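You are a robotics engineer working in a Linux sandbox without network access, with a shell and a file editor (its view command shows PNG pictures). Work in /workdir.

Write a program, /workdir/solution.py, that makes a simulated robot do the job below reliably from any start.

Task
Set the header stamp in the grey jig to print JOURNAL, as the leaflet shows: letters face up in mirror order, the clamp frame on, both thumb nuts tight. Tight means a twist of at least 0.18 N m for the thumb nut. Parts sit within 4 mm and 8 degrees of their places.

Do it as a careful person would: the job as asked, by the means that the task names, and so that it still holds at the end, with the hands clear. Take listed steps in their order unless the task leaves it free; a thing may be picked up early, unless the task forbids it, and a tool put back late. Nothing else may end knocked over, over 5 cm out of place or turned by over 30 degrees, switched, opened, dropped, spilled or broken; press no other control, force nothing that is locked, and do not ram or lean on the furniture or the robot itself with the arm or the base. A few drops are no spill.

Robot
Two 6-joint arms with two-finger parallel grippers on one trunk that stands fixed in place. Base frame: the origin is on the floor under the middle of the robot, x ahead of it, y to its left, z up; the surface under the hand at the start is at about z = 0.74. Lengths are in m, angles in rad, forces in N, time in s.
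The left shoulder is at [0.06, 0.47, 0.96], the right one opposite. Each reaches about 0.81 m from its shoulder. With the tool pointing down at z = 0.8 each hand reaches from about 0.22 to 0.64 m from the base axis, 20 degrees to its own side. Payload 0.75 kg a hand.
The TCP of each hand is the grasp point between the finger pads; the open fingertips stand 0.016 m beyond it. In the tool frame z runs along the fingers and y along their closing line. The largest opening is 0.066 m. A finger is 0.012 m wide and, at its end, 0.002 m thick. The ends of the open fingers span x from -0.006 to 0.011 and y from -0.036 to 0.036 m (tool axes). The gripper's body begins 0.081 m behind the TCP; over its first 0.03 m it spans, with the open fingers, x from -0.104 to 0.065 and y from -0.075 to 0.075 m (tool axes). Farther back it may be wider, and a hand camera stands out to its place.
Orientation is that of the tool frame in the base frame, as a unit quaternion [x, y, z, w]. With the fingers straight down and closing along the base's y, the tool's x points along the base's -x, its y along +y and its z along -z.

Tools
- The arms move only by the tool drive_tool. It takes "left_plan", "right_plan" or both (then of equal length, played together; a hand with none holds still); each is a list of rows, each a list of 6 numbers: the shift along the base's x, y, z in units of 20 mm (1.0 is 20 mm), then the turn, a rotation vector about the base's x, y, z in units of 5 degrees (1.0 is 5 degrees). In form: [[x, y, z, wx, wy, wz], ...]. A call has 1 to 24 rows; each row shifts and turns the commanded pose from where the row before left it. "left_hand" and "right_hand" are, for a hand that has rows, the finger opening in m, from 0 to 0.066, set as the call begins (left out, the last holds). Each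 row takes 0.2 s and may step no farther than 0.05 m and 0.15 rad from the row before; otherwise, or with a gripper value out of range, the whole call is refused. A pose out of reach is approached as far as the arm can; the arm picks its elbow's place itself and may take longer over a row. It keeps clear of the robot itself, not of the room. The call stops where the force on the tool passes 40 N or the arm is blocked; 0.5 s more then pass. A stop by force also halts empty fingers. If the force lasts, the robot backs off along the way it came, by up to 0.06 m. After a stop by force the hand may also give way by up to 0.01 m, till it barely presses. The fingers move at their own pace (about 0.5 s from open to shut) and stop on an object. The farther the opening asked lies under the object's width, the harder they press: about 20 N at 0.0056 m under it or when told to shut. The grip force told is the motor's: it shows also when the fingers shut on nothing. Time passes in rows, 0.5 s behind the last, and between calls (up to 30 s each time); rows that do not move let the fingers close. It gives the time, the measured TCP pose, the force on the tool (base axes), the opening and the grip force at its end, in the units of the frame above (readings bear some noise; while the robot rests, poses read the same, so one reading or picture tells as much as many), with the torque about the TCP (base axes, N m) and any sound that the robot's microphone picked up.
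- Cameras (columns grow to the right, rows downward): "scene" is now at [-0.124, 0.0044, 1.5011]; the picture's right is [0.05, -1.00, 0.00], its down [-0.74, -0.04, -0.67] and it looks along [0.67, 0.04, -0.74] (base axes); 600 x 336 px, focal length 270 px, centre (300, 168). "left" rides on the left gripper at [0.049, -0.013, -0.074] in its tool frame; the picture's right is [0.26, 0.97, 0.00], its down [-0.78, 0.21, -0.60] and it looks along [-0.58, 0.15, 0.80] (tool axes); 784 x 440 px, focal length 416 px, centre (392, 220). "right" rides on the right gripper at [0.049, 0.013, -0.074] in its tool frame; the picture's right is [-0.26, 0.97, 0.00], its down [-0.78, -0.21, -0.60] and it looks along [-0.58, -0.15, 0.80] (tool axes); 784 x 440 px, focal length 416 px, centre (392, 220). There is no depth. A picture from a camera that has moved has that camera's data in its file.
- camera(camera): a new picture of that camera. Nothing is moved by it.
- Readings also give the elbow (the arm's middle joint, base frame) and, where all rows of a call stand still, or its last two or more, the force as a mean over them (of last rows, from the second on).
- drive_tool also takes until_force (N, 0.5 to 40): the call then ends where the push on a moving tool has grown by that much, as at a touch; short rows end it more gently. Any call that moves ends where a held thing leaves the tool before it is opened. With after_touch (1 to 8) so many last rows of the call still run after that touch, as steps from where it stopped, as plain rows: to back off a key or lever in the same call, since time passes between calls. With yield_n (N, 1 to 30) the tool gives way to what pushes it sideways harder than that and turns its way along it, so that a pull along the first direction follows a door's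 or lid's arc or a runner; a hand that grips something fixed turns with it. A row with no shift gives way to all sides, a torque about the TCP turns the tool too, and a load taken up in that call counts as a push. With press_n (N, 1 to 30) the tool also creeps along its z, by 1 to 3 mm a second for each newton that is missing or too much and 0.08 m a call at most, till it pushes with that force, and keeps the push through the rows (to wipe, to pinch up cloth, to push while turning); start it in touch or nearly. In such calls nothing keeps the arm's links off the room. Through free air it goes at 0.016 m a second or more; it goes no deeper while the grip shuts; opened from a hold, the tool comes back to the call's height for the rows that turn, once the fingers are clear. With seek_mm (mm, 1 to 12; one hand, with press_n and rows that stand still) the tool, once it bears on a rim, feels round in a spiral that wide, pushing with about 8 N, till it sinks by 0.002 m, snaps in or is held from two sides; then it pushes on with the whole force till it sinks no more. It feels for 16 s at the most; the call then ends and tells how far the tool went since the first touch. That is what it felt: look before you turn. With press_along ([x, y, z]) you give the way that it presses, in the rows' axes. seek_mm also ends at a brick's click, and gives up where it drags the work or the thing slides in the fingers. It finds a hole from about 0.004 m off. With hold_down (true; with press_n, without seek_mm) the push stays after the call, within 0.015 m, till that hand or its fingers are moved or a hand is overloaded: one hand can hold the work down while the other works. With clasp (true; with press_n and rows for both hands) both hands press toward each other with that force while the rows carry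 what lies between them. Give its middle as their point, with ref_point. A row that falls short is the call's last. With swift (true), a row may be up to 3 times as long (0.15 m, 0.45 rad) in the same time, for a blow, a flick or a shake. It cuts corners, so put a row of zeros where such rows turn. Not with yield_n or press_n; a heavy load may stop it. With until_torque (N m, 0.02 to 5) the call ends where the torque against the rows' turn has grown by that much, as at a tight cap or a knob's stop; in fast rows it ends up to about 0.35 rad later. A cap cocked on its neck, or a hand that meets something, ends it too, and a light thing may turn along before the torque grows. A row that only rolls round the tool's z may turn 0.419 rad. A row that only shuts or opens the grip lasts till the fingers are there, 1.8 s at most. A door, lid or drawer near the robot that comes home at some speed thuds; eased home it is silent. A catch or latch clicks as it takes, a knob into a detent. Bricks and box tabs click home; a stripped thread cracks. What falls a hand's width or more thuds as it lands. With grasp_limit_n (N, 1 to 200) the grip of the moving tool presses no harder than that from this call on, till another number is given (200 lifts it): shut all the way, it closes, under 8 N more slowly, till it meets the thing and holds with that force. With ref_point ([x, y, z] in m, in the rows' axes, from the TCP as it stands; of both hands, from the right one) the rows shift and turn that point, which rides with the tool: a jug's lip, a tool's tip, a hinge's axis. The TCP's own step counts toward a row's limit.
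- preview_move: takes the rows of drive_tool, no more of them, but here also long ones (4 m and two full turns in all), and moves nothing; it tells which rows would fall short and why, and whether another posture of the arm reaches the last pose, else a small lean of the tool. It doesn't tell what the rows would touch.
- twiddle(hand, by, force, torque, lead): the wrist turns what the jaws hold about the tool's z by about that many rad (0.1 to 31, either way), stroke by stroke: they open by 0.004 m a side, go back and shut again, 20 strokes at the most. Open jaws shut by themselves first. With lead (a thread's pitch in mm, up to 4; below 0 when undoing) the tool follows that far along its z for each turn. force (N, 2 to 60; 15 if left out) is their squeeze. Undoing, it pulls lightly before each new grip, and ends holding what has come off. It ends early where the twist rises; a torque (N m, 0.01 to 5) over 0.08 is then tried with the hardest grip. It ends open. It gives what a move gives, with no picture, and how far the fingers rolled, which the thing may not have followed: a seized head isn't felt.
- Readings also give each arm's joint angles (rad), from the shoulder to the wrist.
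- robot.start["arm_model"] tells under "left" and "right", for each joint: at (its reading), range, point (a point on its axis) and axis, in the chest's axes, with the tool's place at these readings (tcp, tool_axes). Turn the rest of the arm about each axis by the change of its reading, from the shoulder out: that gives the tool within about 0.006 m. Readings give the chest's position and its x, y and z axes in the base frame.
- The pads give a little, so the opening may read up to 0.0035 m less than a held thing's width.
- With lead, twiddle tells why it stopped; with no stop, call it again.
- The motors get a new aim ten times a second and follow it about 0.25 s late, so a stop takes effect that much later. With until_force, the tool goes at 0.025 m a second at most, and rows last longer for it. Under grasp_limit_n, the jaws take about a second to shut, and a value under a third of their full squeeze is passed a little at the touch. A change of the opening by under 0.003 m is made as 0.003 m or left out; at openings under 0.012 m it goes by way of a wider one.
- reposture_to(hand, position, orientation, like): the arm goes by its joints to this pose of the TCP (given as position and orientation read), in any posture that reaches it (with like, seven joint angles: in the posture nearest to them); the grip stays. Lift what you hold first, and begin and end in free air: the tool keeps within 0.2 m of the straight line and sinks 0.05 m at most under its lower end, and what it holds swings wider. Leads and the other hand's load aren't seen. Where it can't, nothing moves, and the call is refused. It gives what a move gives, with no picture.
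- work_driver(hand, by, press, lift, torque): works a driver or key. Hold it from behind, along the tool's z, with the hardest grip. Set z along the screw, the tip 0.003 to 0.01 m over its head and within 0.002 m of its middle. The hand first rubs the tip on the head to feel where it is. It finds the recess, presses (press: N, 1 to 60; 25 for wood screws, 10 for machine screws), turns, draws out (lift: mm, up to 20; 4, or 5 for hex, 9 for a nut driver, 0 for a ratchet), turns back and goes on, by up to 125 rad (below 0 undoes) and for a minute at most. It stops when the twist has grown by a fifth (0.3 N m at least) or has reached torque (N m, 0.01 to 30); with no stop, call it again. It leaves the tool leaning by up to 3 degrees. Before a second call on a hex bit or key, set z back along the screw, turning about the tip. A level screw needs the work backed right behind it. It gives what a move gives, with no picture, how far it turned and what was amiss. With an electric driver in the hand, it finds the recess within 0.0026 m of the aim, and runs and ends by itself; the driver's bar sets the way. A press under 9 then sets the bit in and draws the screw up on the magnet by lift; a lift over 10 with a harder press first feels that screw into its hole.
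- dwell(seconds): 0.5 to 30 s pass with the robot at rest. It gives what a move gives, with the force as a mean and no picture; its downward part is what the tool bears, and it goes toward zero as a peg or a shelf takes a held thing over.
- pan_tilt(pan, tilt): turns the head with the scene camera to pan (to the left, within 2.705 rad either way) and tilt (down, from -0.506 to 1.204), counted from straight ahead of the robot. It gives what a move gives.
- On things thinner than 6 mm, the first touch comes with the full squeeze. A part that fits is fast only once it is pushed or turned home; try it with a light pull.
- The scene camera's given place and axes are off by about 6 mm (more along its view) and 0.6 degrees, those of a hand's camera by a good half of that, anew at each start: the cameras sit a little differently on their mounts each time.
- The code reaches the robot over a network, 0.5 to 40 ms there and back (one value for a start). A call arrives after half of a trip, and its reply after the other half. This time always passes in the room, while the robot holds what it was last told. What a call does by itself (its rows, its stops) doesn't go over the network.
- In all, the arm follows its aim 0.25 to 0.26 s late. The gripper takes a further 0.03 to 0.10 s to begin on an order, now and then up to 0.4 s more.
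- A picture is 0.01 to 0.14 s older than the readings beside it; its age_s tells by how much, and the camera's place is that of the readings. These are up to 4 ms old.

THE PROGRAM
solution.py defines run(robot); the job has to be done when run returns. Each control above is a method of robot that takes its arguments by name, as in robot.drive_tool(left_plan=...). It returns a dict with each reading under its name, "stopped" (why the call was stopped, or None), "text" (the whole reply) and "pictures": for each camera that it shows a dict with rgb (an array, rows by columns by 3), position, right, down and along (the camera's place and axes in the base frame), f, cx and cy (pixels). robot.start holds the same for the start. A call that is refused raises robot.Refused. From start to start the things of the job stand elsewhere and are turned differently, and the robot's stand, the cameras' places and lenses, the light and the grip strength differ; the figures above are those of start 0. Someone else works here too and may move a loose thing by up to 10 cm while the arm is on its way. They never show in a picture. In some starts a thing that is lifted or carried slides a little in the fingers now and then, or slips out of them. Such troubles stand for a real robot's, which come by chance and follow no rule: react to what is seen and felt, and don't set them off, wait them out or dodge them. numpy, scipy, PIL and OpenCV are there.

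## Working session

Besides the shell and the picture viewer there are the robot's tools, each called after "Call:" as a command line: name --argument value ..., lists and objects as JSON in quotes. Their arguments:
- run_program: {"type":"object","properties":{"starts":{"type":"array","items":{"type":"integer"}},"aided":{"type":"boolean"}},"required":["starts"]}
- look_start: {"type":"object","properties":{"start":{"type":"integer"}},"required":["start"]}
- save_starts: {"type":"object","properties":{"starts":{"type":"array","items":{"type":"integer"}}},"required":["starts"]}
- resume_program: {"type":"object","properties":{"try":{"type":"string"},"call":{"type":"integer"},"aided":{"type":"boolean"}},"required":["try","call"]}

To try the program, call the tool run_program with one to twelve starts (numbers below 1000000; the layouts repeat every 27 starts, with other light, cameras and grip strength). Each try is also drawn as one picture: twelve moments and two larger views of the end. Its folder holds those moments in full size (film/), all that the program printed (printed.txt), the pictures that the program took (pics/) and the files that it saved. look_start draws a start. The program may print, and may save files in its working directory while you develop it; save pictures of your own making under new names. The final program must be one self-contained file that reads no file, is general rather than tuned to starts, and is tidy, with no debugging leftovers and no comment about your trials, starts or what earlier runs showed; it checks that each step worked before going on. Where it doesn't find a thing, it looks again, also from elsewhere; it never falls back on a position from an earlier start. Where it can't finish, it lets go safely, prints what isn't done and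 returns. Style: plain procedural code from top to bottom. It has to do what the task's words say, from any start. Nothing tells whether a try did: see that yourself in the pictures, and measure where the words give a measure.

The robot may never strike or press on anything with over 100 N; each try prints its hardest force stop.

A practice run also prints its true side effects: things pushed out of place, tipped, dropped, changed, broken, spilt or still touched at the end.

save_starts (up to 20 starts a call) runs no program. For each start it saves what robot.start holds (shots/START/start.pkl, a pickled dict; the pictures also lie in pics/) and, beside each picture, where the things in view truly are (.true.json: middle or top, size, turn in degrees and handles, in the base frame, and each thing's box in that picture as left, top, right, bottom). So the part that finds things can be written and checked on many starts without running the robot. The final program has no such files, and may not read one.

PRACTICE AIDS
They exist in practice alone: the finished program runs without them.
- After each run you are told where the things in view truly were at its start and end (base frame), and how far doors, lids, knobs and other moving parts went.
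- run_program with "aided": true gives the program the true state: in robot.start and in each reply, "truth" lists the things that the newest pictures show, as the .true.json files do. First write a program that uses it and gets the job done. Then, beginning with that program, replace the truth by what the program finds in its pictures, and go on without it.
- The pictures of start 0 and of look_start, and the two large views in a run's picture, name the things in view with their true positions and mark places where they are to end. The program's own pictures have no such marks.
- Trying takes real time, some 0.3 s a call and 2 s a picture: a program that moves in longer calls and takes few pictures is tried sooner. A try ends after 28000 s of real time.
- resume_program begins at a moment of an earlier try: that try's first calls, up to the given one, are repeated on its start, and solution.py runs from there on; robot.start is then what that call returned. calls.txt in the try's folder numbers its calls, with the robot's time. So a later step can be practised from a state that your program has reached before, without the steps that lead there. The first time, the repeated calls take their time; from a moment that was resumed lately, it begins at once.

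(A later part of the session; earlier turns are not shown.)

Call:
run_program --starts '[127,110,117,122,128,124,129,130,114,109,113,120]' --aided true

```text
start 127: the program ran to its end; ended at 830 s after 474 calls; force stops 0; side effects: none; picture: runs/037_start127/film.png
truly, at the start (base frame, m): letter block middle [0.463, 0.263, 0.76], turned -73.0 degrees; letter block middle [0.325, -0.178, 0.76], turned -95.0 degrees; letter block middle [0.391, -0.183, 0.76], turned -95.0 degrees; letter block middle [0.321, -0.228, 0.76], turned -95.0 degrees; letter block middle [0.526, 0.282, 0.76], turned -73.0 degrees; letter block middle [0.448, 0.311, 0.76], turned -73.0 degrees; letter block middle [0.511, 0.33, 0.76], turned -73.0 degrees; clamp frame middle [0.563, 0.034, 0.758], turned -85.0 degrees; thumb nut middle [0.672, 0.271, 0.746], turned -56.0 degrees; thumb nut middle [0.641, 0.054, 0.746], turned -146.0 degrees; header stamp block middle [0.465, 0.02, 0.772], turned -90.0 degrees; blue type tray middle [0.356, -0.206, 0.745], turned -95.0 degrees; teal type tray middle [0.487, 0.297, 0.745], turned -73.0 degrees; frame rest middle [0.563, 0.034, 0.747], turned -85.0 degrees
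truly, at the end (base frame, m): letter block middle [0.464, 0.002, 0.786], turned -90.0 degrees; letter block middle [0.464, 0.018, 0.786], turned -90.0 degrees; letter block middle [0.464, 0.035, 0.786], turned -90.0 degrees; letter block middle [0.464, 0.052, 0.786], turned -90.0 degrees; letter block middle [0.464, 0.068, 0.786], turned -90.0 degrees; clamp frame middle [0.465, 0.021, 0.782], turned -90.0 degrees; thumb nut middle [0.465, 0.112, 0.792], turned -133.0 degrees; fountain pen cap middle [0.428, -0.47, 0.777], turned -90.0 degrees; fountain pen cap middle [0.428, -0.515, 0.777], turned -90.0 degrees; nib section middle [0.485, -0.47, 0.784], turned 90.0 degrees; nib section middle [0.485, -0.515, 0.784], turned 90.0 degrees; fountain pen cap middle [0.428, -0.56, 0.777], turned -90.0 degrees; nib holder middle [0.455, -0.515, 0.767], turned -90.0 degrees; nib section middle [0.485, -0.56, 0.784], turned 90.0 degrees; blue type tray middle [0.356, -0.206, 0.745], turned -95.0 degrees; teal type tray middle [0.487, 0.297, 0.745], turned -73.0 degrees
JOURNAL is set, the frame is on and both nuts are tight.

start 110: the program ran to its end; ended at 586 s after 349 calls; force stops 0; side effects: none; picture: runs/037_start110/film.png
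truly, at the start (base frame, m): letter block middle [0.516, 0.21, 0.76], turned -71.0 degrees; letter block middle [0.516, -0.272, 0.76], turned -105.0 degrees; letter block middle [0.58, -0.288, 0.76], turned -105.0 degrees; letter block middle [0.504, -0.32, 0.76], turned -105.0 degrees; letter block middle [0.578, 0.232, 0.76], turned -71.0 degrees; letter block middle [0.499, 0.257, 0.76], turned -71.0 degrees; letter block middle [0.562, 0.279, 0.76], turned -71.0 degrees; clamp frame middle [0.615, -0.02, 0.758], turned -79.0 degrees; thumb nut middle [0.662, 0.248, 0.746], turned -87.0 degrees; thumb nut middle [0.435, -0.07, 0.746], turned -176.0 degrees; teal type tray middle [0.539, 0.244, 0.745], turned -71.0 degrees; header stamp block middle [0.515, -0.03, 0.772], turned -90.0 degrees; frame rest middle [0.615, -0.02, 0.747], turned -79.0 degrees; blue type tray middle [0.542, -0.304, 0.745], turned -105.0 degrees
truly, at the end (base frame, m): letter block middle [0.515, -0.08, 0.786], turned -91.0 degrees; letter block middle [0.58, -0.288, 0.76], turned -105.0 degrees; letter block middle [0.504, -0.32, 0.76], turned -105.0 degrees; letter block middle [0.578, 0.232, 0.76], turned -71.0 degrees; letter block middle [0.499, 0.257, 0.76], turned -71.0 degrees; clamp frame middle [0.615, -0.02, 0.758], turned -79.0 degrees; thumb nut middle [0.435, -0.07, 0.746], turned -176.0 degrees; fountain pen cap middle [0.478, -0.52, 0.777], turned -90.0 degrees; fountain pen cap middle [0.478, -0.565, 0.777], turned -90.0 degrees; nib section middle [0.535, -0.52, 0.784], turned 90.0 degrees; nib section middle [0.535, -0.565, 0.784], turned 90.0 degrees; blue type tray middle [0.542, -0.304, 0.745], turned -105.0 degrees; nib holder middle [0.505, -0.565, 0.767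], turned -90.0 degrees; teal type tray middle [0.539, 0.244, 0.745], turned -71.0 degrees
Not done: O, U, R, N, A, L, frame, first nut, second nut

start 117: the program ran to its end; ended at 966 s after 545 calls; force stops 0; side effects: none; picture: runs/037_start117/film.png
truly, at the start (base frame, m): letter block middle [0.493, 0.182, 0.76], turned -80.0 degrees; letter block middle [0.466, -0.248, 0.76], turned -87.0 degrees; letter block middle [0.532, -0.245, 0.76], turned -87.0 degrees; letter block middle [0.469, -0.298, 0.76], turned -87.0 degrees; letter block middle [0.558, 0.193, 0.76], turned -80.0 degrees; letter block middle [0.484, 0.231, 0.76], turned -80.0 degrees; letter block middle [0.549, 0.243, 0.76], turned -80.0 degrees; clamp frame middle [0.61, -0.024, 0.758], turned -83.0 degrees; thumb nut middle [0.647, 0.207, 0.746], turned -46.0 degrees; thumb nut middle [0.697, -0.153, 0.746], turned -58.0 degrees; header stamp block middle [0.515, -0.03, 0.772], turned -90.0 degrees; teal type tray middle [0.521, 0.212, 0.745], turned -80.0 degrees; blue type tray middle [0.501, -0.271, 0.745], turned -87.0 degrees; frame rest middle [0.61, -0.024, 0.747], turned -83.0 degrees
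truly, at the end (base frame, m): letter block middle [0.515, -0.081, 0.786], turned -90.0 degrees; letter block middle [0.515, -0.066, 0.786], turned -90.0 degrees; letter block middle [0.515, -0.049, 0.786], turned -90.0 degrees; letter block middle [0.515, -0.016, 0.786], turned -90.0 degrees; letter block middle [0.515, 0.002, 0.786], turned -90.0 degrees; letter block middle [0.515, 0.018, 0.786], turned -90.0 degrees; clamp frame middle [0.515, -0.031, 0.782], turned -90.0 degrees; thumb nut middle [0.515, -0.122, 0.792], turned -16.0 degrees; thumb nut middle [0.515, 0.062, 0.792], turned -66.0 degrees; fountain pen cap middle [0.478, -0.52, 0.777], turned -90.0 degrees; fountain pen cap middle [0.478, -0.565, 0.777], turned -90.0 degrees; nib section middle [0.535, -0.52, 0.784], turned 90.0 degrees; blue type tray middle [0.501, -0.271, 0.745], turned -87.0 degrees; nib section middle [0.535, -0.565, 0.784], turned 90.0 degrees; nib holder middle [0.505, -0.565, 0.767], turned -90.0 degrees; nib section middle [0.535, -0.61, 0.784], turned 90.0 degrees
JOURNAL is set, the frame is on and both nuts are tight.

start 122: the program ran to its end; ended at 1001 s after 557 calls; force stops 0; side effects: none; picture: runs/037_start122/film.png
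truly, at the start (base frame, m): letter block middle [0.425, 0.204, 0.76], turned -62.0 degrees; letter block middle [0.399, -0.208, 0.76], turned -59.0 degrees; letter block middle [0.456, -0.174, 0.76], turned -59.0 degrees; letter block middle [0.425, -0.251, 0.76], turned -59.0 degrees; letter block middle [0.483, 0.235, 0.76], turned -62.0 degrees; letter block middle [0.402, 0.248, 0.76], turned -62.0 degrees; letter block middle [0.46, 0.279, 0.76], turned -62.0 degrees; clamp frame middle [0.613, -0.006, 0.758], turned -88.0 degrees; thumb nut middle [0.588, 0.264, 0.746], turned -25.0 degrees; thumb nut middle [0.68, 0.147, 0.746], turned -122.0 degrees; header stamp block middle [0.515, 0.02, 0.772], turned -90.0 degrees; blue type tray middle [0.441, -0.213, 0.745], turned -59.0 degrees; teal type tray middle [0.443, 0.241, 0.745], turned -62.0 degrees; frame rest middle [0.613, -0.006, 0.747], turned -88.0 degrees
truly, at the end (base frame, m): letter block middle [0.515, -0.016, 0.786], turned -90.0 degrees; letter block middle [0.515, 0.018, 0.786], turned -91.0 degrees; letter block middle [0.515, 0.035, 0.786], turned -91.0 degrees; letter block middle [0.515, 0.052, 0.786], turned -91.0 degrees; letter block middle [0.515, 0.068, 0.786], turned -90.0 degrees; clamp frame middle [0.515, 0.02, 0.782], turned -90.0 degrees; thumb nut middle [0.515, -0.072, 0.792], turned 58.0 degrees; thumb nut middle [0.515, 0.112, 0.792], turned -119.0 degrees; fountain pen cap middle [0.478, -0.47, 0.777], turned -90.0 degrees; fountain pen cap middle [0.478, -0.515, 0.777], turned -90.0 degrees; nib section middle [0.535, -0.47, 0.784], turned 90.0 degrees; fountain pen cap middle [0.478, -0.56, 0.777], turned -90.0 degrees; teal type tray middle [0.443, 0.241,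 0.745], turned -62.0 degrees; nib section middle [0.535, -0.515, 0.784], turned 90.0 degrees; nib holder middle [0.505, -0.515, 0.767], turned -90.0 degrees; blue type tray middle [0.441, -0.213, 0.745], turned -59.0 degrees
JOURNAL is set, the frame is on and both nuts are tight.

start 128: the program ran to its end; ended at 1210 s after 644 calls; force stops 0; side effects: none; picture: runs/037_start128/film.png
truly, at the start (base frame, m): letter block middle [0.51, 0.267, 0.76], turned -95.0 degrees; letter block middle [0.5, -0.171, 0.76], turned -90.0 degrees; letter block middle [0.566, -0.172, 0.76], turned -90.0 degrees; letter block middle [0.5, -0.221, 0.76], turned -90.0 degrees; letter block middle [0.576, 0.261, 0.76], turned -95.0 degrees; letter block middle [0.514, 0.317, 0.76], turned -95.0 degrees; letter block middle [0.58, 0.311, 0.76], turned -95.0 degrees; clamp frame middle [0.593, 0.027, 0.758], turned -90.0 degrees; thumb nut middle [0.39, 0.149, 0.746], turned 34.0 degrees; fountain pen cap middle [0.478, -0.56, 0.777], turned -90.0 degrees; nib section middle [0.535, -0.56, 0.784], turned 90.0 degrees; fountain pen cap middle [0.478, -0.515, 0.777], turned -90.0 degrees; fountain pen cap middle [0.478, -0.47, 0.777], turned -90.0 degrees; marble pen stand middle [0.525, -0.74, 0.764], turned -90.0 degrees; nib holder middle [0.505, -0.515, 0.767], turned -90.0 degrees; teal type tray middle [0.545, 0.289, 0.745], turned -95.0 degrees
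truly, at the end (base frame, m): letter block middle [0.515, -0.03, 0.786], turned -90.0 degrees; letter block middle [0.515, -0.015, 0.786], turned -91.0 degrees; letter block middle [0.515, 0.003, 0.786], turned -91.0 degrees; letter block middle [0.515, 0.019, 0.786], turned -91.0 degrees; letter block middle [0.515, 0.036, 0.786], turned -90.0 degrees; letter block middle [0.515, 0.053, 0.786], turned -91.0 degrees; letter block middle [0.515, 0.069, 0.786], turned -90.0 degrees; clamp frame middle [0.515, 0.021, 0.782], turned -90.0 degrees; thumb nut middle [0.515, -0.072, 0.792], turned 174.0 degrees; thumb nut middle [0.515, 0.112, 0.792], turned 126.0 degrees; fountain pen cap middle [0.478, -0.47, 0.777], turned -90.0 degrees; fountain pen cap middle [0.478, -0.515, 0.777], turned -90.0 degrees; nib section middle [0.535, -0.47, 0.784], turned 90.0 degrees; fountain pen cap middle [0.478, -0.56, 0.777], turned -90.0 degrees; nib section middle [0.535, -0.515, 0.784], turned 90.0 degrees; nib holder middle [0.505, -0.515, 0.767], turned -90.0 degrees
JOURNAL is set, the frame is on and both nuts are tight.

start 124: the program ran to its end; ended at 863 s after 491 calls; force stops 0; side effects: none; picture: runs/037_start124/film.png
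truly, at the start (base frame, m): letter block middle [0.352, 0.121, 0.76], turned -61.0 degrees; letter block middle [0.428, -0.305, 0.76], turned -113.0 degrees; letter block middle [0.489, -0.331, 0.76], turned -113.0 degrees; letter block middle [0.409, -0.351, 0.76], turned -113.0 degrees; letter block middle [0.409, 0.153, 0.76], turned -61.0 degrees; letter block middle [0.327, 0.165, 0.76], turned -61.0 degrees; letter block middle [0.385, 0.197, 0.76], turned -61.0 degrees; clamp frame middle [0.543, -0.061, 0.758], turned -91.0 degrees; thumb nut middle [0.559, 0.115, 0.746], turned -129.0 degrees; thumb nut middle [0.609, -0.14, 0.746], turned -110.0 degrees; teal type tray middle [0.368, 0.159, 0.745], turned -61.0 degrees; header stamp block middle [0.465, -0.08, 0.772], turned -90.0 degrees; frame rest middle [0.543, -0.061, 0.747], turned -91.0 degrees
truly, at the end (base frame, m): letter block middle [0.464, -0.115, 0.786], turned -90.0 degrees; letter block middle [0.464, -0.097, 0.786], turned -90.0 degrees; letter block middle [0.464, -0.064, 0.786], turned -90.0 degrees; letter block middle [0.465, -0.046, 0.786], turned -90.0 degrees; letter block middle [0.465, -0.031, 0.786], turned -90.0 degrees; clamp frame middle [0.465, -0.08, 0.782], turned -89.0 degrees; thumb nut middle [0.465, -0.172, 0.792], turned -15.0 degrees; thumb nut middle [0.464, 0.012, 0.792], turned -110.0 degrees; blue type tray middle [0.449, -0.341, 0.745], turned -113.0 degrees; fountain pen cap middle [0.428, -0.57, 0.777], turned -90.0 degrees; fountain pen cap middle [0.428, -0.615, 0.777], turned -90.0 degrees; teal type tray middle [0.368, 0.159, 0.745], turned -61.0 degrees; nib holder middle [0.455, -0.615, 0.767], turned -90.0 degrees; fountain pen cap middle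 [0.428, -0.66, 0.777], turned -90.0 degrees; nib section middle [0.485, -0.66, 0.784], turned 90.0 degrees; header stamp block middle [0.464, -0.08, 0.772], turned -90.0 degrees
JOURNAL is set, the frame is on and both nuts are tight.

start 129: the program ran to its end; ended at 859 s after 488 calls; force stops 0; side effects: none; picture: runs/037_start129/film.png
truly, at the start (base frame, m): letter block middle [0.329, 0.108, 0.76], turned -86.0 degrees; letter block middle [0.464, -0.329, 0.76], turned -73.0 degrees; letter block middle [0.527, -0.31, 0.76], turned -73.0 degrees; letter block middle [0.478, -0.377, 0.76], turned -73.0 degrees; letter block middle [0.395, 0.112, 0.76], turned -86.0 degrees; letter block middle [0.326, 0.158, 0.76], turned -86.0 degrees; letter block middle [0.391, 0.162, 0.76], turned -86.0 degrees; clamp frame middle [0.558, -0.064, 0.758], turned -81.0 degrees; thumb nut middle [0.555, 0.301, 0.746], turned 11.0 degrees; thumb nut middle [0.652, -0.278, 0.746], turned -59.0 degrees; header stamp block middle [0.465, -0.08, 0.772], turned -90.0 degrees; frame rest middle [0.558, -0.064, 0.747], turned -81.0 degrees; blue type tray middle [0.502, -0.343, 0.745], turned -73.0 degrees; teal type tray middle [0.36, 0.135, 0.745], turned -86.0 degrees; header stamp leaflet middle [0.756, 0.018, 0.873], turned -98.0 degrees
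truly, at the end (base frame, m): letter block middle [0.465, -0.13, 0.786], turned -90.0 degrees; letter block middle [0.464, -0.115, 0.786], turned -90.0 degrees; letter block middle [0.464, -0.098, 0.786], turned -90.0 degrees; letter block middle [0.464, -0.065, 0.786], turned -90.0 degrees; letter block middle [0.465, -0.047, 0.786], turned -90.0 degrees; letter block middle [0.465, -0.031, 0.786], turned -90.0 degrees; clamp frame middle [0.465, -0.08, 0.782], turned -90.0 degrees; thumb nut middle [0.465, 0.012, 0.792], turned 39.0 degrees; thumb nut middle [0.465, -0.172, 0.792], turned 67.0 degrees; fountain pen cap middle [0.428, -0.57, 0.777], turned -90.0 degrees; nib section middle [0.485, -0.57, 0.784], turned 90.0 degrees; blue type tray middle [0.502, -0.343, 0.745], turned -73.0 degrees; fountain pen cap middle [0.428, -0.615, 0.777], turned -90.0 degrees; nib holder middle [0.455, -0.615, 0.767], turned -90.0 degrees; fountain pen cap middle [0.428, -0.66, 0.777], turned -90.0 degrees; teal type tray middle [0.36, 0.135, 0.745], turned -86.0 degrees
JOURNAL is set, the frame is on and both nuts are tight.

start 130: the program ran to its end; ended at 796 s after 467 calls; force stops 0; side effects: none; picture: runs/037_start130/film.png
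truly, at the start (base frame, m): letter block middle [0.368, 0.156, 0.76], turned -83.0 degrees; letter block middle [0.498, -0.326, 0.76], turned -74.0 degrees; letter block middle [0.561, -0.308, 0.76], turned -74.0 degrees; letter block middle [0.511, -0.374, 0.76], turned -74.0 degrees; letter block middle [0.433, 0.165, 0.76], turned -83.0 degrees; letter block middle [0.361, 0.206, 0.76], turned -83.0 degrees; letter block middle [0.427, 0.214, 0.76], turned -83.0 degrees; clamp frame middle [0.586, -0.11, 0.758], turned -117.0 degrees; thumb nut middle [0.549, 0.124, 0.746], turned 10.0 degrees; thumb nut middle [0.359, -0.227, 0.746], turned -11.0 degrees; teal type tray middle [0.397, 0.185, 0.745], turned -83.0 degrees; header stamp block middle [0.465, -0.08, 0.772], turned -90.0 degrees; frame rest middle [0.586, -0.11, 0.747], turned -117.0 degrees; blue type tray middle [0.536, -0.341, 0.745], turned -74.0 degrees
truly, at the end (base frame, m): letter block middle [0.464, -0.13, 0.786], turned -90.0 degrees; letter block middle [0.464, -0.115, 0.786], turned -90.0 degrees; letter block middle [0.464, -0.098, 0.786], turned -90.0 degrees; letter block middle [0.464, -0.082, 0.786], turned -90.0 degrees; letter block middle [0.464, -0.065, 0.786], turned -90.0 degrees; letter block middle [0.464, -0.048, 0.786], turned -90.0 degrees; letter block middle [0.464, -0.031, 0.786], turned -90.0 degrees; clamp frame middle [0.465, -0.079, 0.782], turned -90.0 degrees; thumb nut middle [0.465, 0.012, 0.792], turned -8.0 degrees; thumb nut middle [0.465, -0.172, 0.792], turned 107.0 degrees; fountain pen cap middle [0.428, -0.57, 0.777], turned -90.0 degrees; nib section middle [0.485, -0.57, 0.784], turned 90.0 degrees; fountain pen cap middle [0.428, -0.615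, 0.777], turned -90.0 degrees; teal type tray middle [0.397, 0.185, 0.745], turned -83.0 degrees; blue type tray middle [0.536, -0.341, 0.745], turned -74.0 degrees; nib holder middle [0.455, -0.615, 0.767], turned -90.0 degrees
JOURNAL is set, the frame is on and both nuts are tight.

start 114: the program ran to its end; ended at 858 s after 487 calls; force stops 0; side effects: none; picture: runs/037_start114/film.png
truly, at the start (base frame, m): letter block middle [0.447, 0.274, 0.76], turned -94.0 degrees; letter block middle [0.466, -0.181, 0.76], turned -83.0 degrees; letter block middle [0.532, -0.173, 0.76], turned -83.0 degrees; letter block middle [0.472, -0.231, 0.76], turned -83.0 degrees; letter block middle [0.513, 0.27, 0.76], turned -94.0 degrees; letter block middle [0.45, 0.324, 0.76], turned -94.0 degrees; letter block middle [0.516, 0.32, 0.76], turned -94.0 degrees; clamp frame middle [0.544, 0.041, 0.758], turned -89.0 degrees; thumb nut middle [0.65, 0.261, 0.746], turned 170.0 degrees; header stamp block middle [0.465, 0.02, 0.772], turned -90.0 degrees; teal type tray middle [0.481, 0.297, 0.745], turned -94.0 degrees; frame rest middle [0.544, 0.041, 0.747], turned -89.0 degrees; blue type tray middle [0.502, -0.202, 0.745], turned -83.0 degrees
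truly, at the end (base frame, m): letter block middle [0.464, 0.002, 0.786], turned -90.0 degrees; letter block middle [0.464, 0.018, 0.786], turned -90.0 degrees; letter block middle [0.464, 0.035, 0.786], turned -90.0 degrees; letter block middle [0.464, 0.052, 0.786], turned -90.0 degrees; letter block middle [0.464, 0.068, 0.786], turned -90.0 degrees; clamp frame middle [0.464, 0.02, 0.782], turned -90.0 degrees; thumb nut middle [0.465, -0.071, 0.792], turned 69.0 degrees; thumb nut middle [0.464, 0.113, 0.792], turned -15.0 degrees; fountain pen cap middle [0.428, -0.47, 0.777], turned -90.0 degrees; fountain pen cap middle [0.428, -0.515, 0.777], turned -90.0 degrees; nib section middle [0.485, -0.47, 0.784], turned 90.0 degrees; fountain pen cap middle [0.428, -0.56, 0.777], turned -90.0 degrees; nib section middle [0.485, -0.515, 0.784], turned 90.0 degrees; nib holder middle [0.455, -0.515, 0.767], turned -90.0 degrees; nib section middle [0.485, -0.56, 0.784], turned 90.0 degrees; teal type tray middle [0.481, 0.297, 0.745], turned -94.0 degrees
JOURNAL is set, the frame is on and both nuts are tight.

start 109: the program ran to its end; ended at 782 s after 457 calls; force stops 0; side effects: none; picture: runs/037_start109/film.png
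truly, at the start (base frame, m): letter block middle [0.488, 0.257, 0.76], turned -97.0 degrees; letter block middle [0.375, -0.215, 0.76], turned -103.0 degrees; letter block middle [0.439, -0.23, 0.76], turned -103.0 degrees; letter block middle [0.363, -0.264, 0.76], turned -103.0 degrees; letter block middle [0.554, 0.248, 0.76], turned -97.0 degrees; letter block middle [0.495, 0.306, 0.76], turned -97.0 degrees; letter block middle [0.56, 0.298, 0.76], turned -97.0 degrees; clamp frame middle [0.551, 0.005, 0.758], turned -98.0 degrees; thumb nut middle [0.651, 0.177, 0.746], turned 109.0 degrees; thumb nut middle [0.638, -0.131, 0.746], turned 76.0 degrees; header stamp block middle [0.465, 0.02, 0.772], turned -90.0 degrees; teal type tray middle [0.524, 0.277, 0.745], turned -97.0 degrees; frame rest middle [0.551, 0.005, 0.747], turned -98.0 degrees; blue type tray middle [0.401, -0.247, 0.745], turned -103.0 degrees
truly, at the end (base frame, m): letter block middle [0.465, -0.015, 0.786], turned -90.0 degrees; letter block middle [0.465, 0.003, 0.786], turned -90.0 degrees; letter block middle [0.465, 0.019, 0.786], turned -90.0 degrees; letter block middle [0.465, 0.036, 0.786], turned -90.0 degrees; letter block middle [0.465, 0.053, 0.786], turned -90.0 degrees; letter block middle [0.465, 0.069, 0.786], turned -90.0 degrees; clamp frame middle [0.465, 0.02, 0.782], turned -90.0 degrees; thumb nut middle [0.465, -0.072, 0.792], turned 35.0 degrees; thumb nut middle [0.465, 0.112, 0.792], turned -142.0 degrees; fountain pen cap middle [0.428, -0.47, 0.777], turned -90.0 degrees; fountain pen cap middle [0.428, -0.515, 0.777], turned -90.0 degrees; nib section middle [0.485, -0.47, 0.784], turned 90.0 degrees; nib section middle [0.485, -0.515, 0.784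], turned 90.0 degrees; fountain pen cap middle [0.428, -0.56, 0.777], turned -90.0 degrees; nib holder middle [0.455, -0.515, 0.767], turned -90.0 degrees; blue type tray middle [0.401, -0.247, 0.745], turned -103.0 degrees
JOURNAL is set, the frame is on and both nuts are tight.

start 113: the program ran to its end; ended at 877 s after 514 calls; force stops 0; side effects: none; picture: runs/037_start113/film.png
truly, at the start (base frame, m): letter block middle [0.349, 0.314, 0.76], turned -70.0 degrees; letter block middle [0.458, -0.13, 0.76], turned -94.0 degrees; letter block middle [0.524, -0.136, 0.76], turned -94.0 degrees; letter block middle [0.454, -0.18, 0.76], turned -94.0 degrees; letter block middle [0.411, 0.337, 0.76], turned -70.0 degrees; letter block middle [0.332, 0.361, 0.76], turned -70.0 degrees; letter block middle [0.394, 0.384, 0.76], turned -70.0 degrees; clamp frame middle [0.555, 0.113, 0.758], turned -91.0 degrees; thumb nut middle [0.374, 0.092, 0.746], turned 177.0 degrees; thumb nut middle [0.618, -0.062, 0.746], turned -117.0 degrees; header stamp block middle [0.465, 0.12, 0.772], turned -90.0 degrees; teal type tray middle [0.372, 0.349, 0.745], turned -70.0 degrees; blue type tray middle [0.489, -0.158, 0.745], turned -94.0 degrees; frame rest middle [0.555, 0.113, 0.747], turned -91.0 degrees; nib section middle [0.485, -0.37, 0.784], turned 90.0 degrees
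truly, at the end (base frame, m): letter block middle [0.464, 0.085, 0.786], turned -90.0 degrees; letter block middle [0.464, 0.102, 0.786], turned -90.0 degrees; letter block middle [0.464, 0.118, 0.786], turned -90.0 degrees; letter block middle [0.464, 0.135, 0.786], turned -90.0 degrees; letter block middle [0.464, 0.152, 0.786], turned -90.0 degrees; letter block middle [0.464, 0.168, 0.786], turned -90.0 degrees; clamp frame middle [0.464, 0.119, 0.782], turned -90.0 degrees; thumb nut middle [0.465, 0.028, 0.792], turned 134.0 degrees; thumb nut middle [0.465, 0.212, 0.792], turned 28.0 degrees; fountain pen cap middle [0.428, -0.415, 0.777], turned -90.0 degrees; fountain pen cap middle [0.428, -0.37, 0.777], turned -90.0 degrees; fountain pen cap middle [0.428, -0.46, 0.777], turned -90.0 degrees; teal type tray middle [0.372, 0.349, 0.745], turned -70.0 degrees; nib section middle [0.485, -0.415, 0.784], turned 90.0 degrees; nib section middle [0.485, -0.37, 0.784], turned 90.0 degrees; nib section middle [0.485, -0.46, 0.784], turned 90.0 degrees
JOURNAL is set, the frame is on and both nuts are tight.

start 120: the program ran to its end; ended at 772 s after 439 calls; force stops 0; side effects: none; picture: runs/037_start120/film.png
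truly, at the start (base frame, m): letter block middle [0.437, 0.195, 0.76], turned -74.0 degrees; letter block middle [0.475, -0.219, 0.76], turned -119.0 degrees; letter block middle [0.533, -0.25, 0.76], turned -119.0 degrees; letter block middle [0.451, -0.262, 0.76], turned -119.0 degrees; letter block middle [0.501, 0.213, 0.76], turned -74.0 degrees; letter block middle [0.423, 0.243, 0.76], turned -74.0 degrees; letter block middle [0.487, 0.261, 0.76], turned -74.0 degrees; clamp frame middle [0.591, -0.002, 0.758], turned -106.0 degrees; thumb nut middle [0.687, 0.184, 0.746], turned -10.0 degrees; thumb nut middle [0.246, -0.146, 0.746], turned -17.0 degrees; teal type tray middle [0.462, 0.228, 0.745], turned -74.0 degrees; header stamp block middle [0.465, 0.02, 0.772], turned -90.0 degrees; blue type tray middle [0.492, -0.256, 0.745], turned -119.0 degrees
truly, at the end (base frame, m): letter block middle [0.465, -0.015, 0.786], turned -90.0 degrees; letter block middle [0.465, 0.002, 0.786], turned -90.0 degrees; letter block middle [0.464, 0.018, 0.786], turned -90.0 degrees; letter block middle [0.465, 0.035, 0.786], turned -90.0 degrees; letter block middle [0.465, 0.052, 0.786], turned -90.0 degrees; letter block middle [0.465, 0.069, 0.786], turned -90.0 degrees; clamp frame middle [0.465, 0.02, 0.782], turned -90.0 degrees; thumb nut middle [0.465, -0.072, 0.792], turned -98.0 degrees; thumb nut middle [0.465, 0.112, 0.792], turned 121.0 degrees; fountain pen cap middle [0.428, -0.47, 0.777], turned -90.0 degrees; fountain pen cap middle [0.428, -0.515, 0.777], turned -90.0 degrees; nib section middle [0.485, -0.47, 0.784], turned 90.0 degrees; nib section middle [0.485, -0.515, 0.784], turned 90.0 degrees; fountain pen cap middle [0.428, -0.56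, 0.777], turned -90.0 degrees; nib holder middle [0.455, -0.515, 0.767], turned -90.0 degrees; nib section middle [0.485, -0.56, 0.784], turned 90.0 degrees
JOURNAL is set, the frame is on and both nuts are tight.
```

```bash
cd /workdir; awk -F'[][ ]' '$2>=45' runs/037_start110/log.txt | grep -v '      miss' | grep -v '  stamp ' | cut -c1-210 | head -120
```

```text
[45 105s]   noticed J  513.1 205.7 742.8 -0.1 -0.1 17.9 lean 0 | truth-est [2.9 4.3 0.7] yaw 1.1 tilt 0
[45 105s]   noticed N  576.5 226.4 742.0 -0.2 -0.0 18.3 lean 0 | truth-est [1.5 5.6 1.5] yaw 0.7 tilt 0
[45 105s]   noticed A  497.4 253.6 743.0 -0.0 0.0 17.9 lean 0 | truth-est [1.6 3.4 0.5] yaw 1.1 tilt 0
[45 105s]   noticed L  560.5 274.4 742.9 0.0 -0.1 18.7 lean 0 | truth-est [1.5 4.6 0.6] yaw 0.3 tilt 0
[45 105s]   noticed first nut  660.0 241.8 740.0 0.0 -0.1 -0.0 lean 0 | truth-est [ 2.   6.2 -0.5] yaw 3.0 tilt 0
[46 114s]     travel left True [424. 279. 904.] miss 0.0 0.2 0.4 -0.4 0.1 0.0 gap 66.0
[48 118s]     travel left True [578. 105. 869.] miss -0.6 0.5 -2.5 0.4 0.3 0.3 gap 66.0
[50 123s]     travel left True [555. 355. 904.] miss 0.4 -1.5 1.7 -0.2 -0.0 -0.5 gap 66.0
[52 127s]     travel left True [300. 400. 980.] miss -0.1 2.1 1.1 -0.1 -0.1 0.2 gap 66.0
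[53 130s]     travel right True [ 461. -299.  903.] miss -0.6 -0.7 -2.4 -0.2 0.5 -0.0 gap 66.0
[54 130s]   noticed O  509.6 -275.6 743.2 0.1 -0.1 -14.8 lean 0 | truth-est [6.5 3.7 0.3] yaw -0.2 tilt 0
[54 130s]   noticed U  574.1 -293.2 742.4 0.1 -0.0 -15.1 lean 0 | truth-est [5.9 5.2 1.1] yaw 0.1 tilt 0
[54 130s]   noticed R  496.1 -324.3 742.9 0.0 -0.2 -15.2 lean 0 | truth-est [7.9 4.3 0.6] yaw 0.2 tilt 0
[55 135s]     travel right True [ 540. -358.  903.] miss 0.2 0.7 0.3 0.1 -0.4 0.1 gap 66.0
[57 138s]     travel right True [ 392. -102.  903.] miss 0.2 -1.0 0.6 0.0 0.4 -0.2 gap 66.0
[58 138s]   noticed second nut  428.8 -74.1 739.6 0.0 0.0 -0.0 lean 0 | truth-est [ 6.1  4.1 -0.1] yaw -86.0 tilt 0
[58 138s]  SEATED J False 4.0 290.6 -27.2 -0.1 -0.1 18.6 in stamp 0.7 239.8 2.8 -0.1 -0.1 18.6
[58 138s] PART J real 245s cpu 36s
[58 138s]  plan J left cost 8.0 final False w 20.0 tool in part [-0.  0. 36.] z [ 0. -0. -1.] x [-0.  1. -0.] to 320.0 55.0 740.0 0.0 0.0 0.0 lean 0
[59 146s]     travel right True [ 300. -400.  980.] miss 0.1 0.3 1.1 0.0 -0.6 0.2 gap 66.0
[60 149s]     travel left True [513. 206. 830.] miss 0.4 -1.1 -1.0 0.2 0.2 -0.0 gap 66.0
[61 149s]   refind J True score 0.84 alike 0.89 n 130 moved 0.4 -0.3 0.8 0.0 0.1 0.5 | truth-est [ 2.6  4.5 -0.1] yaw 0.6 tilt 0
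[61 149s]  SEATED J False 4.2 290.5 -26.4 -0.1 -0.0 19.1 in stamp 0.9 239.7 3.6 -0.1 -0.0 19.1
[62 151s]    line_up True 0.4 -0.6 -0.1 -0.1 -0.2 0.1 z 7.6
[63 152s]    sink -0.3 -0.0 0.2 -0.1 -0.2 0.1 in stamp 0.6 239.6 3.9 -0.2 -0.3 19.1
[64 153s]    fingers 0 -> 18.9 force 33.1
[64 153s]  plan left left cost 8.2 final False w 20.0 tool in part [-0.   0.3 35.8] z [ 0. -0. -1.] x [-0.  1. -0.] to 320.0 55.0 740.0 0.0 0.0 0.0 lean 0
[65 158s]     travel left True [320.  55. 801.] miss -1.1 2.1 -0.2 0.2 0.1 0.1 gap 18.9
[66 158s]   grip True score 0.64 alike 0.00 n 76 moved -0.1 -0.1 -0.4 0.5 0.1 -0.2 gap 18.9 | truth-est [4.1 2.1 2.1] yaw 1.1 tilt 0
[67 160s]    line_up True 0.3 -1.0 0.9 -0.2 -0.1 -0.0 z 5.0
[68 161s]    sink 0.3 -0.9 1.1 -0.3 -0.3 -0.0 in stamp -190.6 86.2 -1.4 -0.3 -0.3 0.6
[69 162s]    fingers 35.0 -> 34.8 force 0.1
[70 165s]     travel left True [320.  55. 801.] miss 0.4 0.0 1.0 -0.2 -0.3 0.1 gap 34.8
[71 166s]    fingers 66.0 -> 65.8 force 0.1
[72 166s]   refind J True score 0.78 alike 0.89 n 130 moved 0.1 0.2 0.5 0.2 0.3 0.3 | truth-est [3.6 1.6 1.4] yaw 0.7 tilt 0
[72 166s]  SEATED J False -188.9 139.4 -30.9 -0.1 0.0 0.9 in stamp -190.5 86.4 -0.9 -0.1 0.0 0.9
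[72 166s] PART J real 289s cpu 41s
[72 166s]  plan J right cost 1.0 final True w 20.0 tool in part [-0.  -1.9 35.8] z [ 0.    0.17 -0.98] x [-0.  -1.  -0.2] to 509.3 -85.1 770.0 0.0 0.0 -0.6 lean 0
[73 171s]     travel left True [300. 400. 980.] miss 0.3 -0.5 0.7 -0.0 -0.2 -0.0 gap 65.8
[74 175s]     travel right True [320.  43. 831.] miss 0.0 -0.6 -3.0 -0.4 0.4 -0.0 gap 66.0
[75 175s]   refind J True score 0.85 alike 0.91 n 121 moved -0.9 -3.8 -0.1 0.3 -0.1 -0.3 | truth-est [4.5 5.5 1.5] yaw 1.0 tilt 0
[75 175s]  SEATED J False -189.8 135.6 -31.0 0.2 -0.1 0.6 in stamp -191.3 82.6 -1.0 0.2 -0.1 0.6
[76 178s]    line_up True 0.4 -0.1 -0.4 -0.1 0.1 0.1 z 3.0
[77 178s]    sink 0.8 -0.0 0.5 0.1 0.0 0.1 in stamp -190.5 82.5 -0.6 0.3 -0.1 0.7
[78 179s]    fingers 0 -> 18.9 force 33.1
[78 179s]  plan right right cost 1.0 final True w 20.0 tool in part [-0.  -2.3 35.9] z [ 0.    0.17 -0.98] x [ 0.  -1.  -0.2] to 509.3 -85.1 770.0 0.0 0.0 -0.6 lean 0
[79 184s]     travel right True [509. -87. 861.] miss -1.5 -1.7 -3.2 -0.2 0.5 -0.2 gap 18.9
[80 184s]   grip True score 0.66 alike 0.00 n 73 moved -1.9 -0.1 -0.7 -0.9 0.2 0.2 gap 18.9 | truth-est [5.4 5.5 1.7] yaw 0.6 tilt 1
[82 188s]    line_up True 0.2 0.3 -0.0 0.3 -0.1 0.1 z 67.0
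[83 190s]    line_up True 0.8 -0.1 1.9 0.1 -0.3 -0.1 z 41.0
[84 191s]    sink -0.3 -2.2 -1.1 -0.2 0.5 -0.0 in stamp -0.2 -49.6 28.4 -0.2 0.5 -0.0
[85 192s]    swing 3 [-0.1 -4.3  0. ] in stamp 0.3 -49.8 28.1 -0.7 -0.0 0.1
[86 193s]    swing 1 [-0.  -0.2  0. ] in stamp 0.3 -49.6 28.3 -0.4 0.2 0.2
[87 194s]    fingers 35.0 -> 34.8 force 0.1
[88 196s]     travel right True [509. -87. 861.] miss -0.1 -0.6 -0.6 -0.1 0.1 0.1 gap 34.8
[89 197s]    fingers 66.0 -> 65.8 force 0.1
[90 197s]   refind J True score 0.84 alike 0.89 n 107 moved -1.0 -0.7 1.2 0.4 -0.1 0.2 | truth-est [ 6.5  7.2 -0. ] yaw 0.3 tilt 0
[90 197s]  SEATED J True -0.1 1.0 -0.5 0.0 0.1 0.4 in stamp -0.2 -49.9 29.5 0.0 0.1 0.4
[90 197s]  SEATED O False 0.8 -206.4 -26.8 0.1 -0.1 -14.1 in stamp 3.3 -241.4 3.2 0.1 -0.1 -14.1
[90 197s] PART O real 334s cpu 45s
[90 197s]  plan O right cost 3.4 final True w 20.0 tool in part [ 0.   0.2 35.6] z [-0.    0.26 -0.97] x [-0.   1.   0.3] to 508.8 -69.2 770.0 0.0 0.0 -0.7 lean 0
[92 205s]     travel right True [ 506. -289.  831.] miss 0.7 0.6 1.2 -0.1 0.1 0.3 gap 65.8
[93 205s]   refind O True score 0.84 alike 0.84 n 121 moved 4.1 -2.4 2.2 -0.0 0.7 -0.2 | truth-est [ 2.2  6.  -1.8] yaw -0.0 tilt 0
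[93 205s]  SEATED O False 4.9 -208.8 -24.7 -0.1 0.6 -14.3 in stamp 7.4 -243.7 5.3 -0.1 0.6 -14.3
[94 208s]    line_up True 0.6 0.5 0.6 -0.1 -0.2 -0.3 z 9.3
[95 208s]    sink -1.1 0.2 0.0 0.1 -0.1 -0.0 in stamp 6.4 -243.5 5.4 0.0 0.6 -14.3
[96 209s]    fingers 0 -> 18.9 force 32.8
[96 209s]  plan right right cost 1.6 final True w 20.0 tool in part [ 0.  -0.  35.4] z [-0.    0.26 -0.97] x [0.  1.  0.3] to 508.8 -69.2 770.0 0.0 0.0 -0.7 lean 0
[97 213s]     travel right True [509. -69. 860.] miss -0.2 0.4 -0.9 0.2 -0.0 -0.3 gap 18.9
[98 213s]   grip True score 0.61 alike 0.00 n 76 moved 0.7 -0.8 -1.3 0.6 2.8 0.3 gap 18.9 | truth-est [1.9 5.7 0.7] yaw 1.6 tilt 1
[100 218s]    line_up True 0.5 -0.7 -0.1 0.1 -0.0 0.3 z 67.0
[104 225s]    line_up True 0.3 0.8 0.3 -0.1 -0.1 0.1 z 41.0
[105 226s]    sink 2.0 -1.7 1.1 0.0 -0.1 -0.2 in stamp 2.0 -33.2 30.6 0.0 -0.1 -0.2
[106 227s]    swing 3 [-0.1 -5.8  0. ] in stamp 2.2 -33.2 30.4 -0.4 -0.5 -0.6
[107 228s]    swing 1 [-0. -0.  0.] in stamp 2.1 -33.1 30.5 0.0 -0.2 -0.2
[108 229s]    fingers 35.0 -> 34.8 force 0.1
[109 231s]     travel right True [509. -69. 860.] miss -1.1 -0.0 -0.2 -0.1 0.1 0.1 gap 34.8
[110 232s]    fingers 66.0 -> 65.8 force 0.0
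[111 232s]   refind O True score 0.84 alike 0.83 n 124 moved 1.7 0.4 1.4 -0.1 0.8 1.3 | truth-est [ 1.2  4.9 -2.4] yaw 0.7 tilt 0
[111 232s]   refind J True score 0.89 alike 0.85 n 88 moved 4.3 1.2 2.1 -0.4 0.3 0.2 | truth-est [ 2.1  4.8 -2.1] yaw 0.1 tilt 0
[111 232s]  SEATED O False 3.8 1.0 1.9 -0.0 0.6 1.1 in stamp 3.8 -32.7 31.9 -0.1 0.6 1.1
[111 232s] PART O real 392s cpu 51s
[111 232s]  plan O right cost 5.6 final True w 20.0 tool in part [ 0.   2.2 35.6] z [-0.    0.26 -0.97] x [-0.   1.   0.3] to 508.8 -67.9 770.0 0.0 0.0 -0.7 lean 0
[112 236s]     travel right True [513. -75. 847.] miss 0.4 -1.4 -1.3 -0.1 0.3 -0.2 gap 65.8
[113 236s]   refind O True score 0.85 alike 0.85 n 117 moved 0.0 -0.1 -0.2 -0.1 -0.2 -0.3 | truth-est [ 1.2  5.  -2.2] yaw 1.0 tilt 0
[113 236s]  SEATED O False 3.8 0.9 1.7 -0.1 0.5 0.8 in stamp 3.8 -32.7 31.7 -0.1 0.5 0.8
[115 239s]    line_up True 0.2 0.4 0.8 0.0 -0.2 -0.1 z 35.7
[116 240s]    sink 0.4 0.3 -0.4 0.0 -0.2 -0.1 in stamp 4.2 -32.4 31.2 -0.1 0.3 0.6
[117 241s]    fingers 0 -> 18.9 force 33.0
[117 241s]  plan right right cost 1.8 final True w 20.0 tool in part [-0.   2.7 34.4] z [ 0.    0.26 -0.97] x [0.  1.  0.3] to 508.8 -67.9 770.0 0.0 0.0 -0.7 lean 0
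[118 244s]     travel right True [509. -65. 859.] miss -1.0 0.7 -2.1 -0.4 0.1 -0.1 gap 18.9
[119 244s]   grip True score 0.63 alike 0.00 n 65 moved 0.6 -2.0 -2.0 -2.1 2.6 -0.1 gap 18.9 | truth-est [1.9 6.8 0.6] yaw -0.1 tilt 1
[120 247s]    line_up True 0.3 -0.9 -1.4 0.2 0.0 0.2 z 67.0
[121 248s]    line_up True 0.3 -0.2 0.5 0.1 0.1 -0.1 z 41.0
[122 250s]    sink 3.0 1.3 5.9 0.6 -0.4 -0.3 in stamp 3.0 -28.8 35.4 0.7 -0.3 -0.3
[123 253s]    swing 16 [2. 0. 0.] in stamp 3.3 -30.4 28.8 0.3 -0.4 -0.4
[124 254s]    swing 3 [-0.1 -8.6  0. ] in stamp 2.6 -34.1 29.4 -1.2 -0.6 -0.2
[125 255s]    swing 1 [-0.  -3.8  0. ] in stamp 2.6 -35.4 29.3 -1.2 -0.3 -0.2
[126 256s]    fingers 35.0 -> 34.8 force 0.0
[127 258s]     travel right True [509. -65. 859.] miss 1.6 0.6 1.5 -0.2 -0.2 -0.1 gap 34.8
[128 259s]    fingers 66.0 -> 65.8 force 0.1
[129 259s]   refind O True score 0.73 alike 0.86 n 122 moved 1.1 1.2 0.9 0.0 0.7 -0.2 | truth-est [ 1.4  6.1 -0.7] yaw 1.1 tilt 0
[129 259s]   refind J True score 0.82 alike 0.85 n 92 moved -0.4 -0.0 -0.4 -0.0 -0.1 -0.4 | truth-est [ 1.5  5.9 -1.7] yaw -0.5 tilt 0
[129 259s]  SEATED O False 3.6 -0.5 0.2 -1.2 0.4 -0.4 in stamp 3.6 -34.2 30.2 -1.2 0.4 -0.4
[129 259s] PART O real 433s cpu 55s
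[129 259s]  plan O right cost 6.6 final True w 20.0 tool in part [ 0.   2.2 35.6] z [-0.    0.26 -0.97] x [-0.   1.   0.3] to 508.8 -68.0 770.0 0.0 0.0 -0.7 lean 0
[130 262s]     travel right True [513. -75. 846.] miss -0.1 -0.6 0.5 0.4 -0.3 0.2 gap 65.8
[131 262s]   refind O True score 0.83 alike 0.84 n 113 moved 0.1 0.4 0.7 0.1 0.1 0.4 | truth-est [ 1.3  5.8 -1.4] yaw 0.7 tilt 0
[131 262s]  SEATED O False 3.7 -0.1 0.9 -1.1 0.5 0.0 in stamp 3.7 -33.8 30.9 -1.1 0.5 0.0
[134 268s]    line_up True -1.2 -0.4 -1.9 0.1 0.1 0.1 z 34.9
[135 268s]    sink 0.1 0.5 -0.3 -0.0 0.1 0.3 in stamp 3.8 -33.3 30.6 -1.1 0.6 0.3
[136 269s]    fingers 0 -> 18.9 force 33.1
[136 269s]  plan right right cost 1.9 final True w 20.0 tool in part [ 0.   3.6 34.7] z [-0.    0.26 -0.96] x [0.  1.  0.3] to 508.8 -68.0 770.0 0.0 0.0 -0.7 lean 0
[137 272s]     travel right True [509. -64. 860.] miss 1.6 1.1 -0.2 0.3 -0.3 -0.0 gap 18.9
[138 272s]   grip True score 0.62 alike 0.00 n 64 moved 0.4 -1.1 -1.8 -1.7 3.0 -0.7 gap 18.9 | truth-est [2.2 6.4 1.5] yaw 0.4 tilt 2
[139 275s]    line_up True -0.0 -0.8 1.8 -0.3 0.3 -0.2 z 67.0
[141 279s]    line_up True -1.0 0.0 0.4 -0.1 -0.1 0.2 z 41.0
[142 280s]    sink 0.8 2.7 7.2 0.6 -0.3 -0.1 in stamp 0.8 -27.5 36.7 0.6 -0.3 -0.1
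[143 284s]    swing 16 [2. 0. 0.] in stamp 3.1 -31.4 28.6 -0.0 -0.4 -0.3
[144 285s]    swing 3 [-0.1 -7.5  0. ] in stamp 2.8 -35.5 28.9 -1.1 -0.4 -0.5
```

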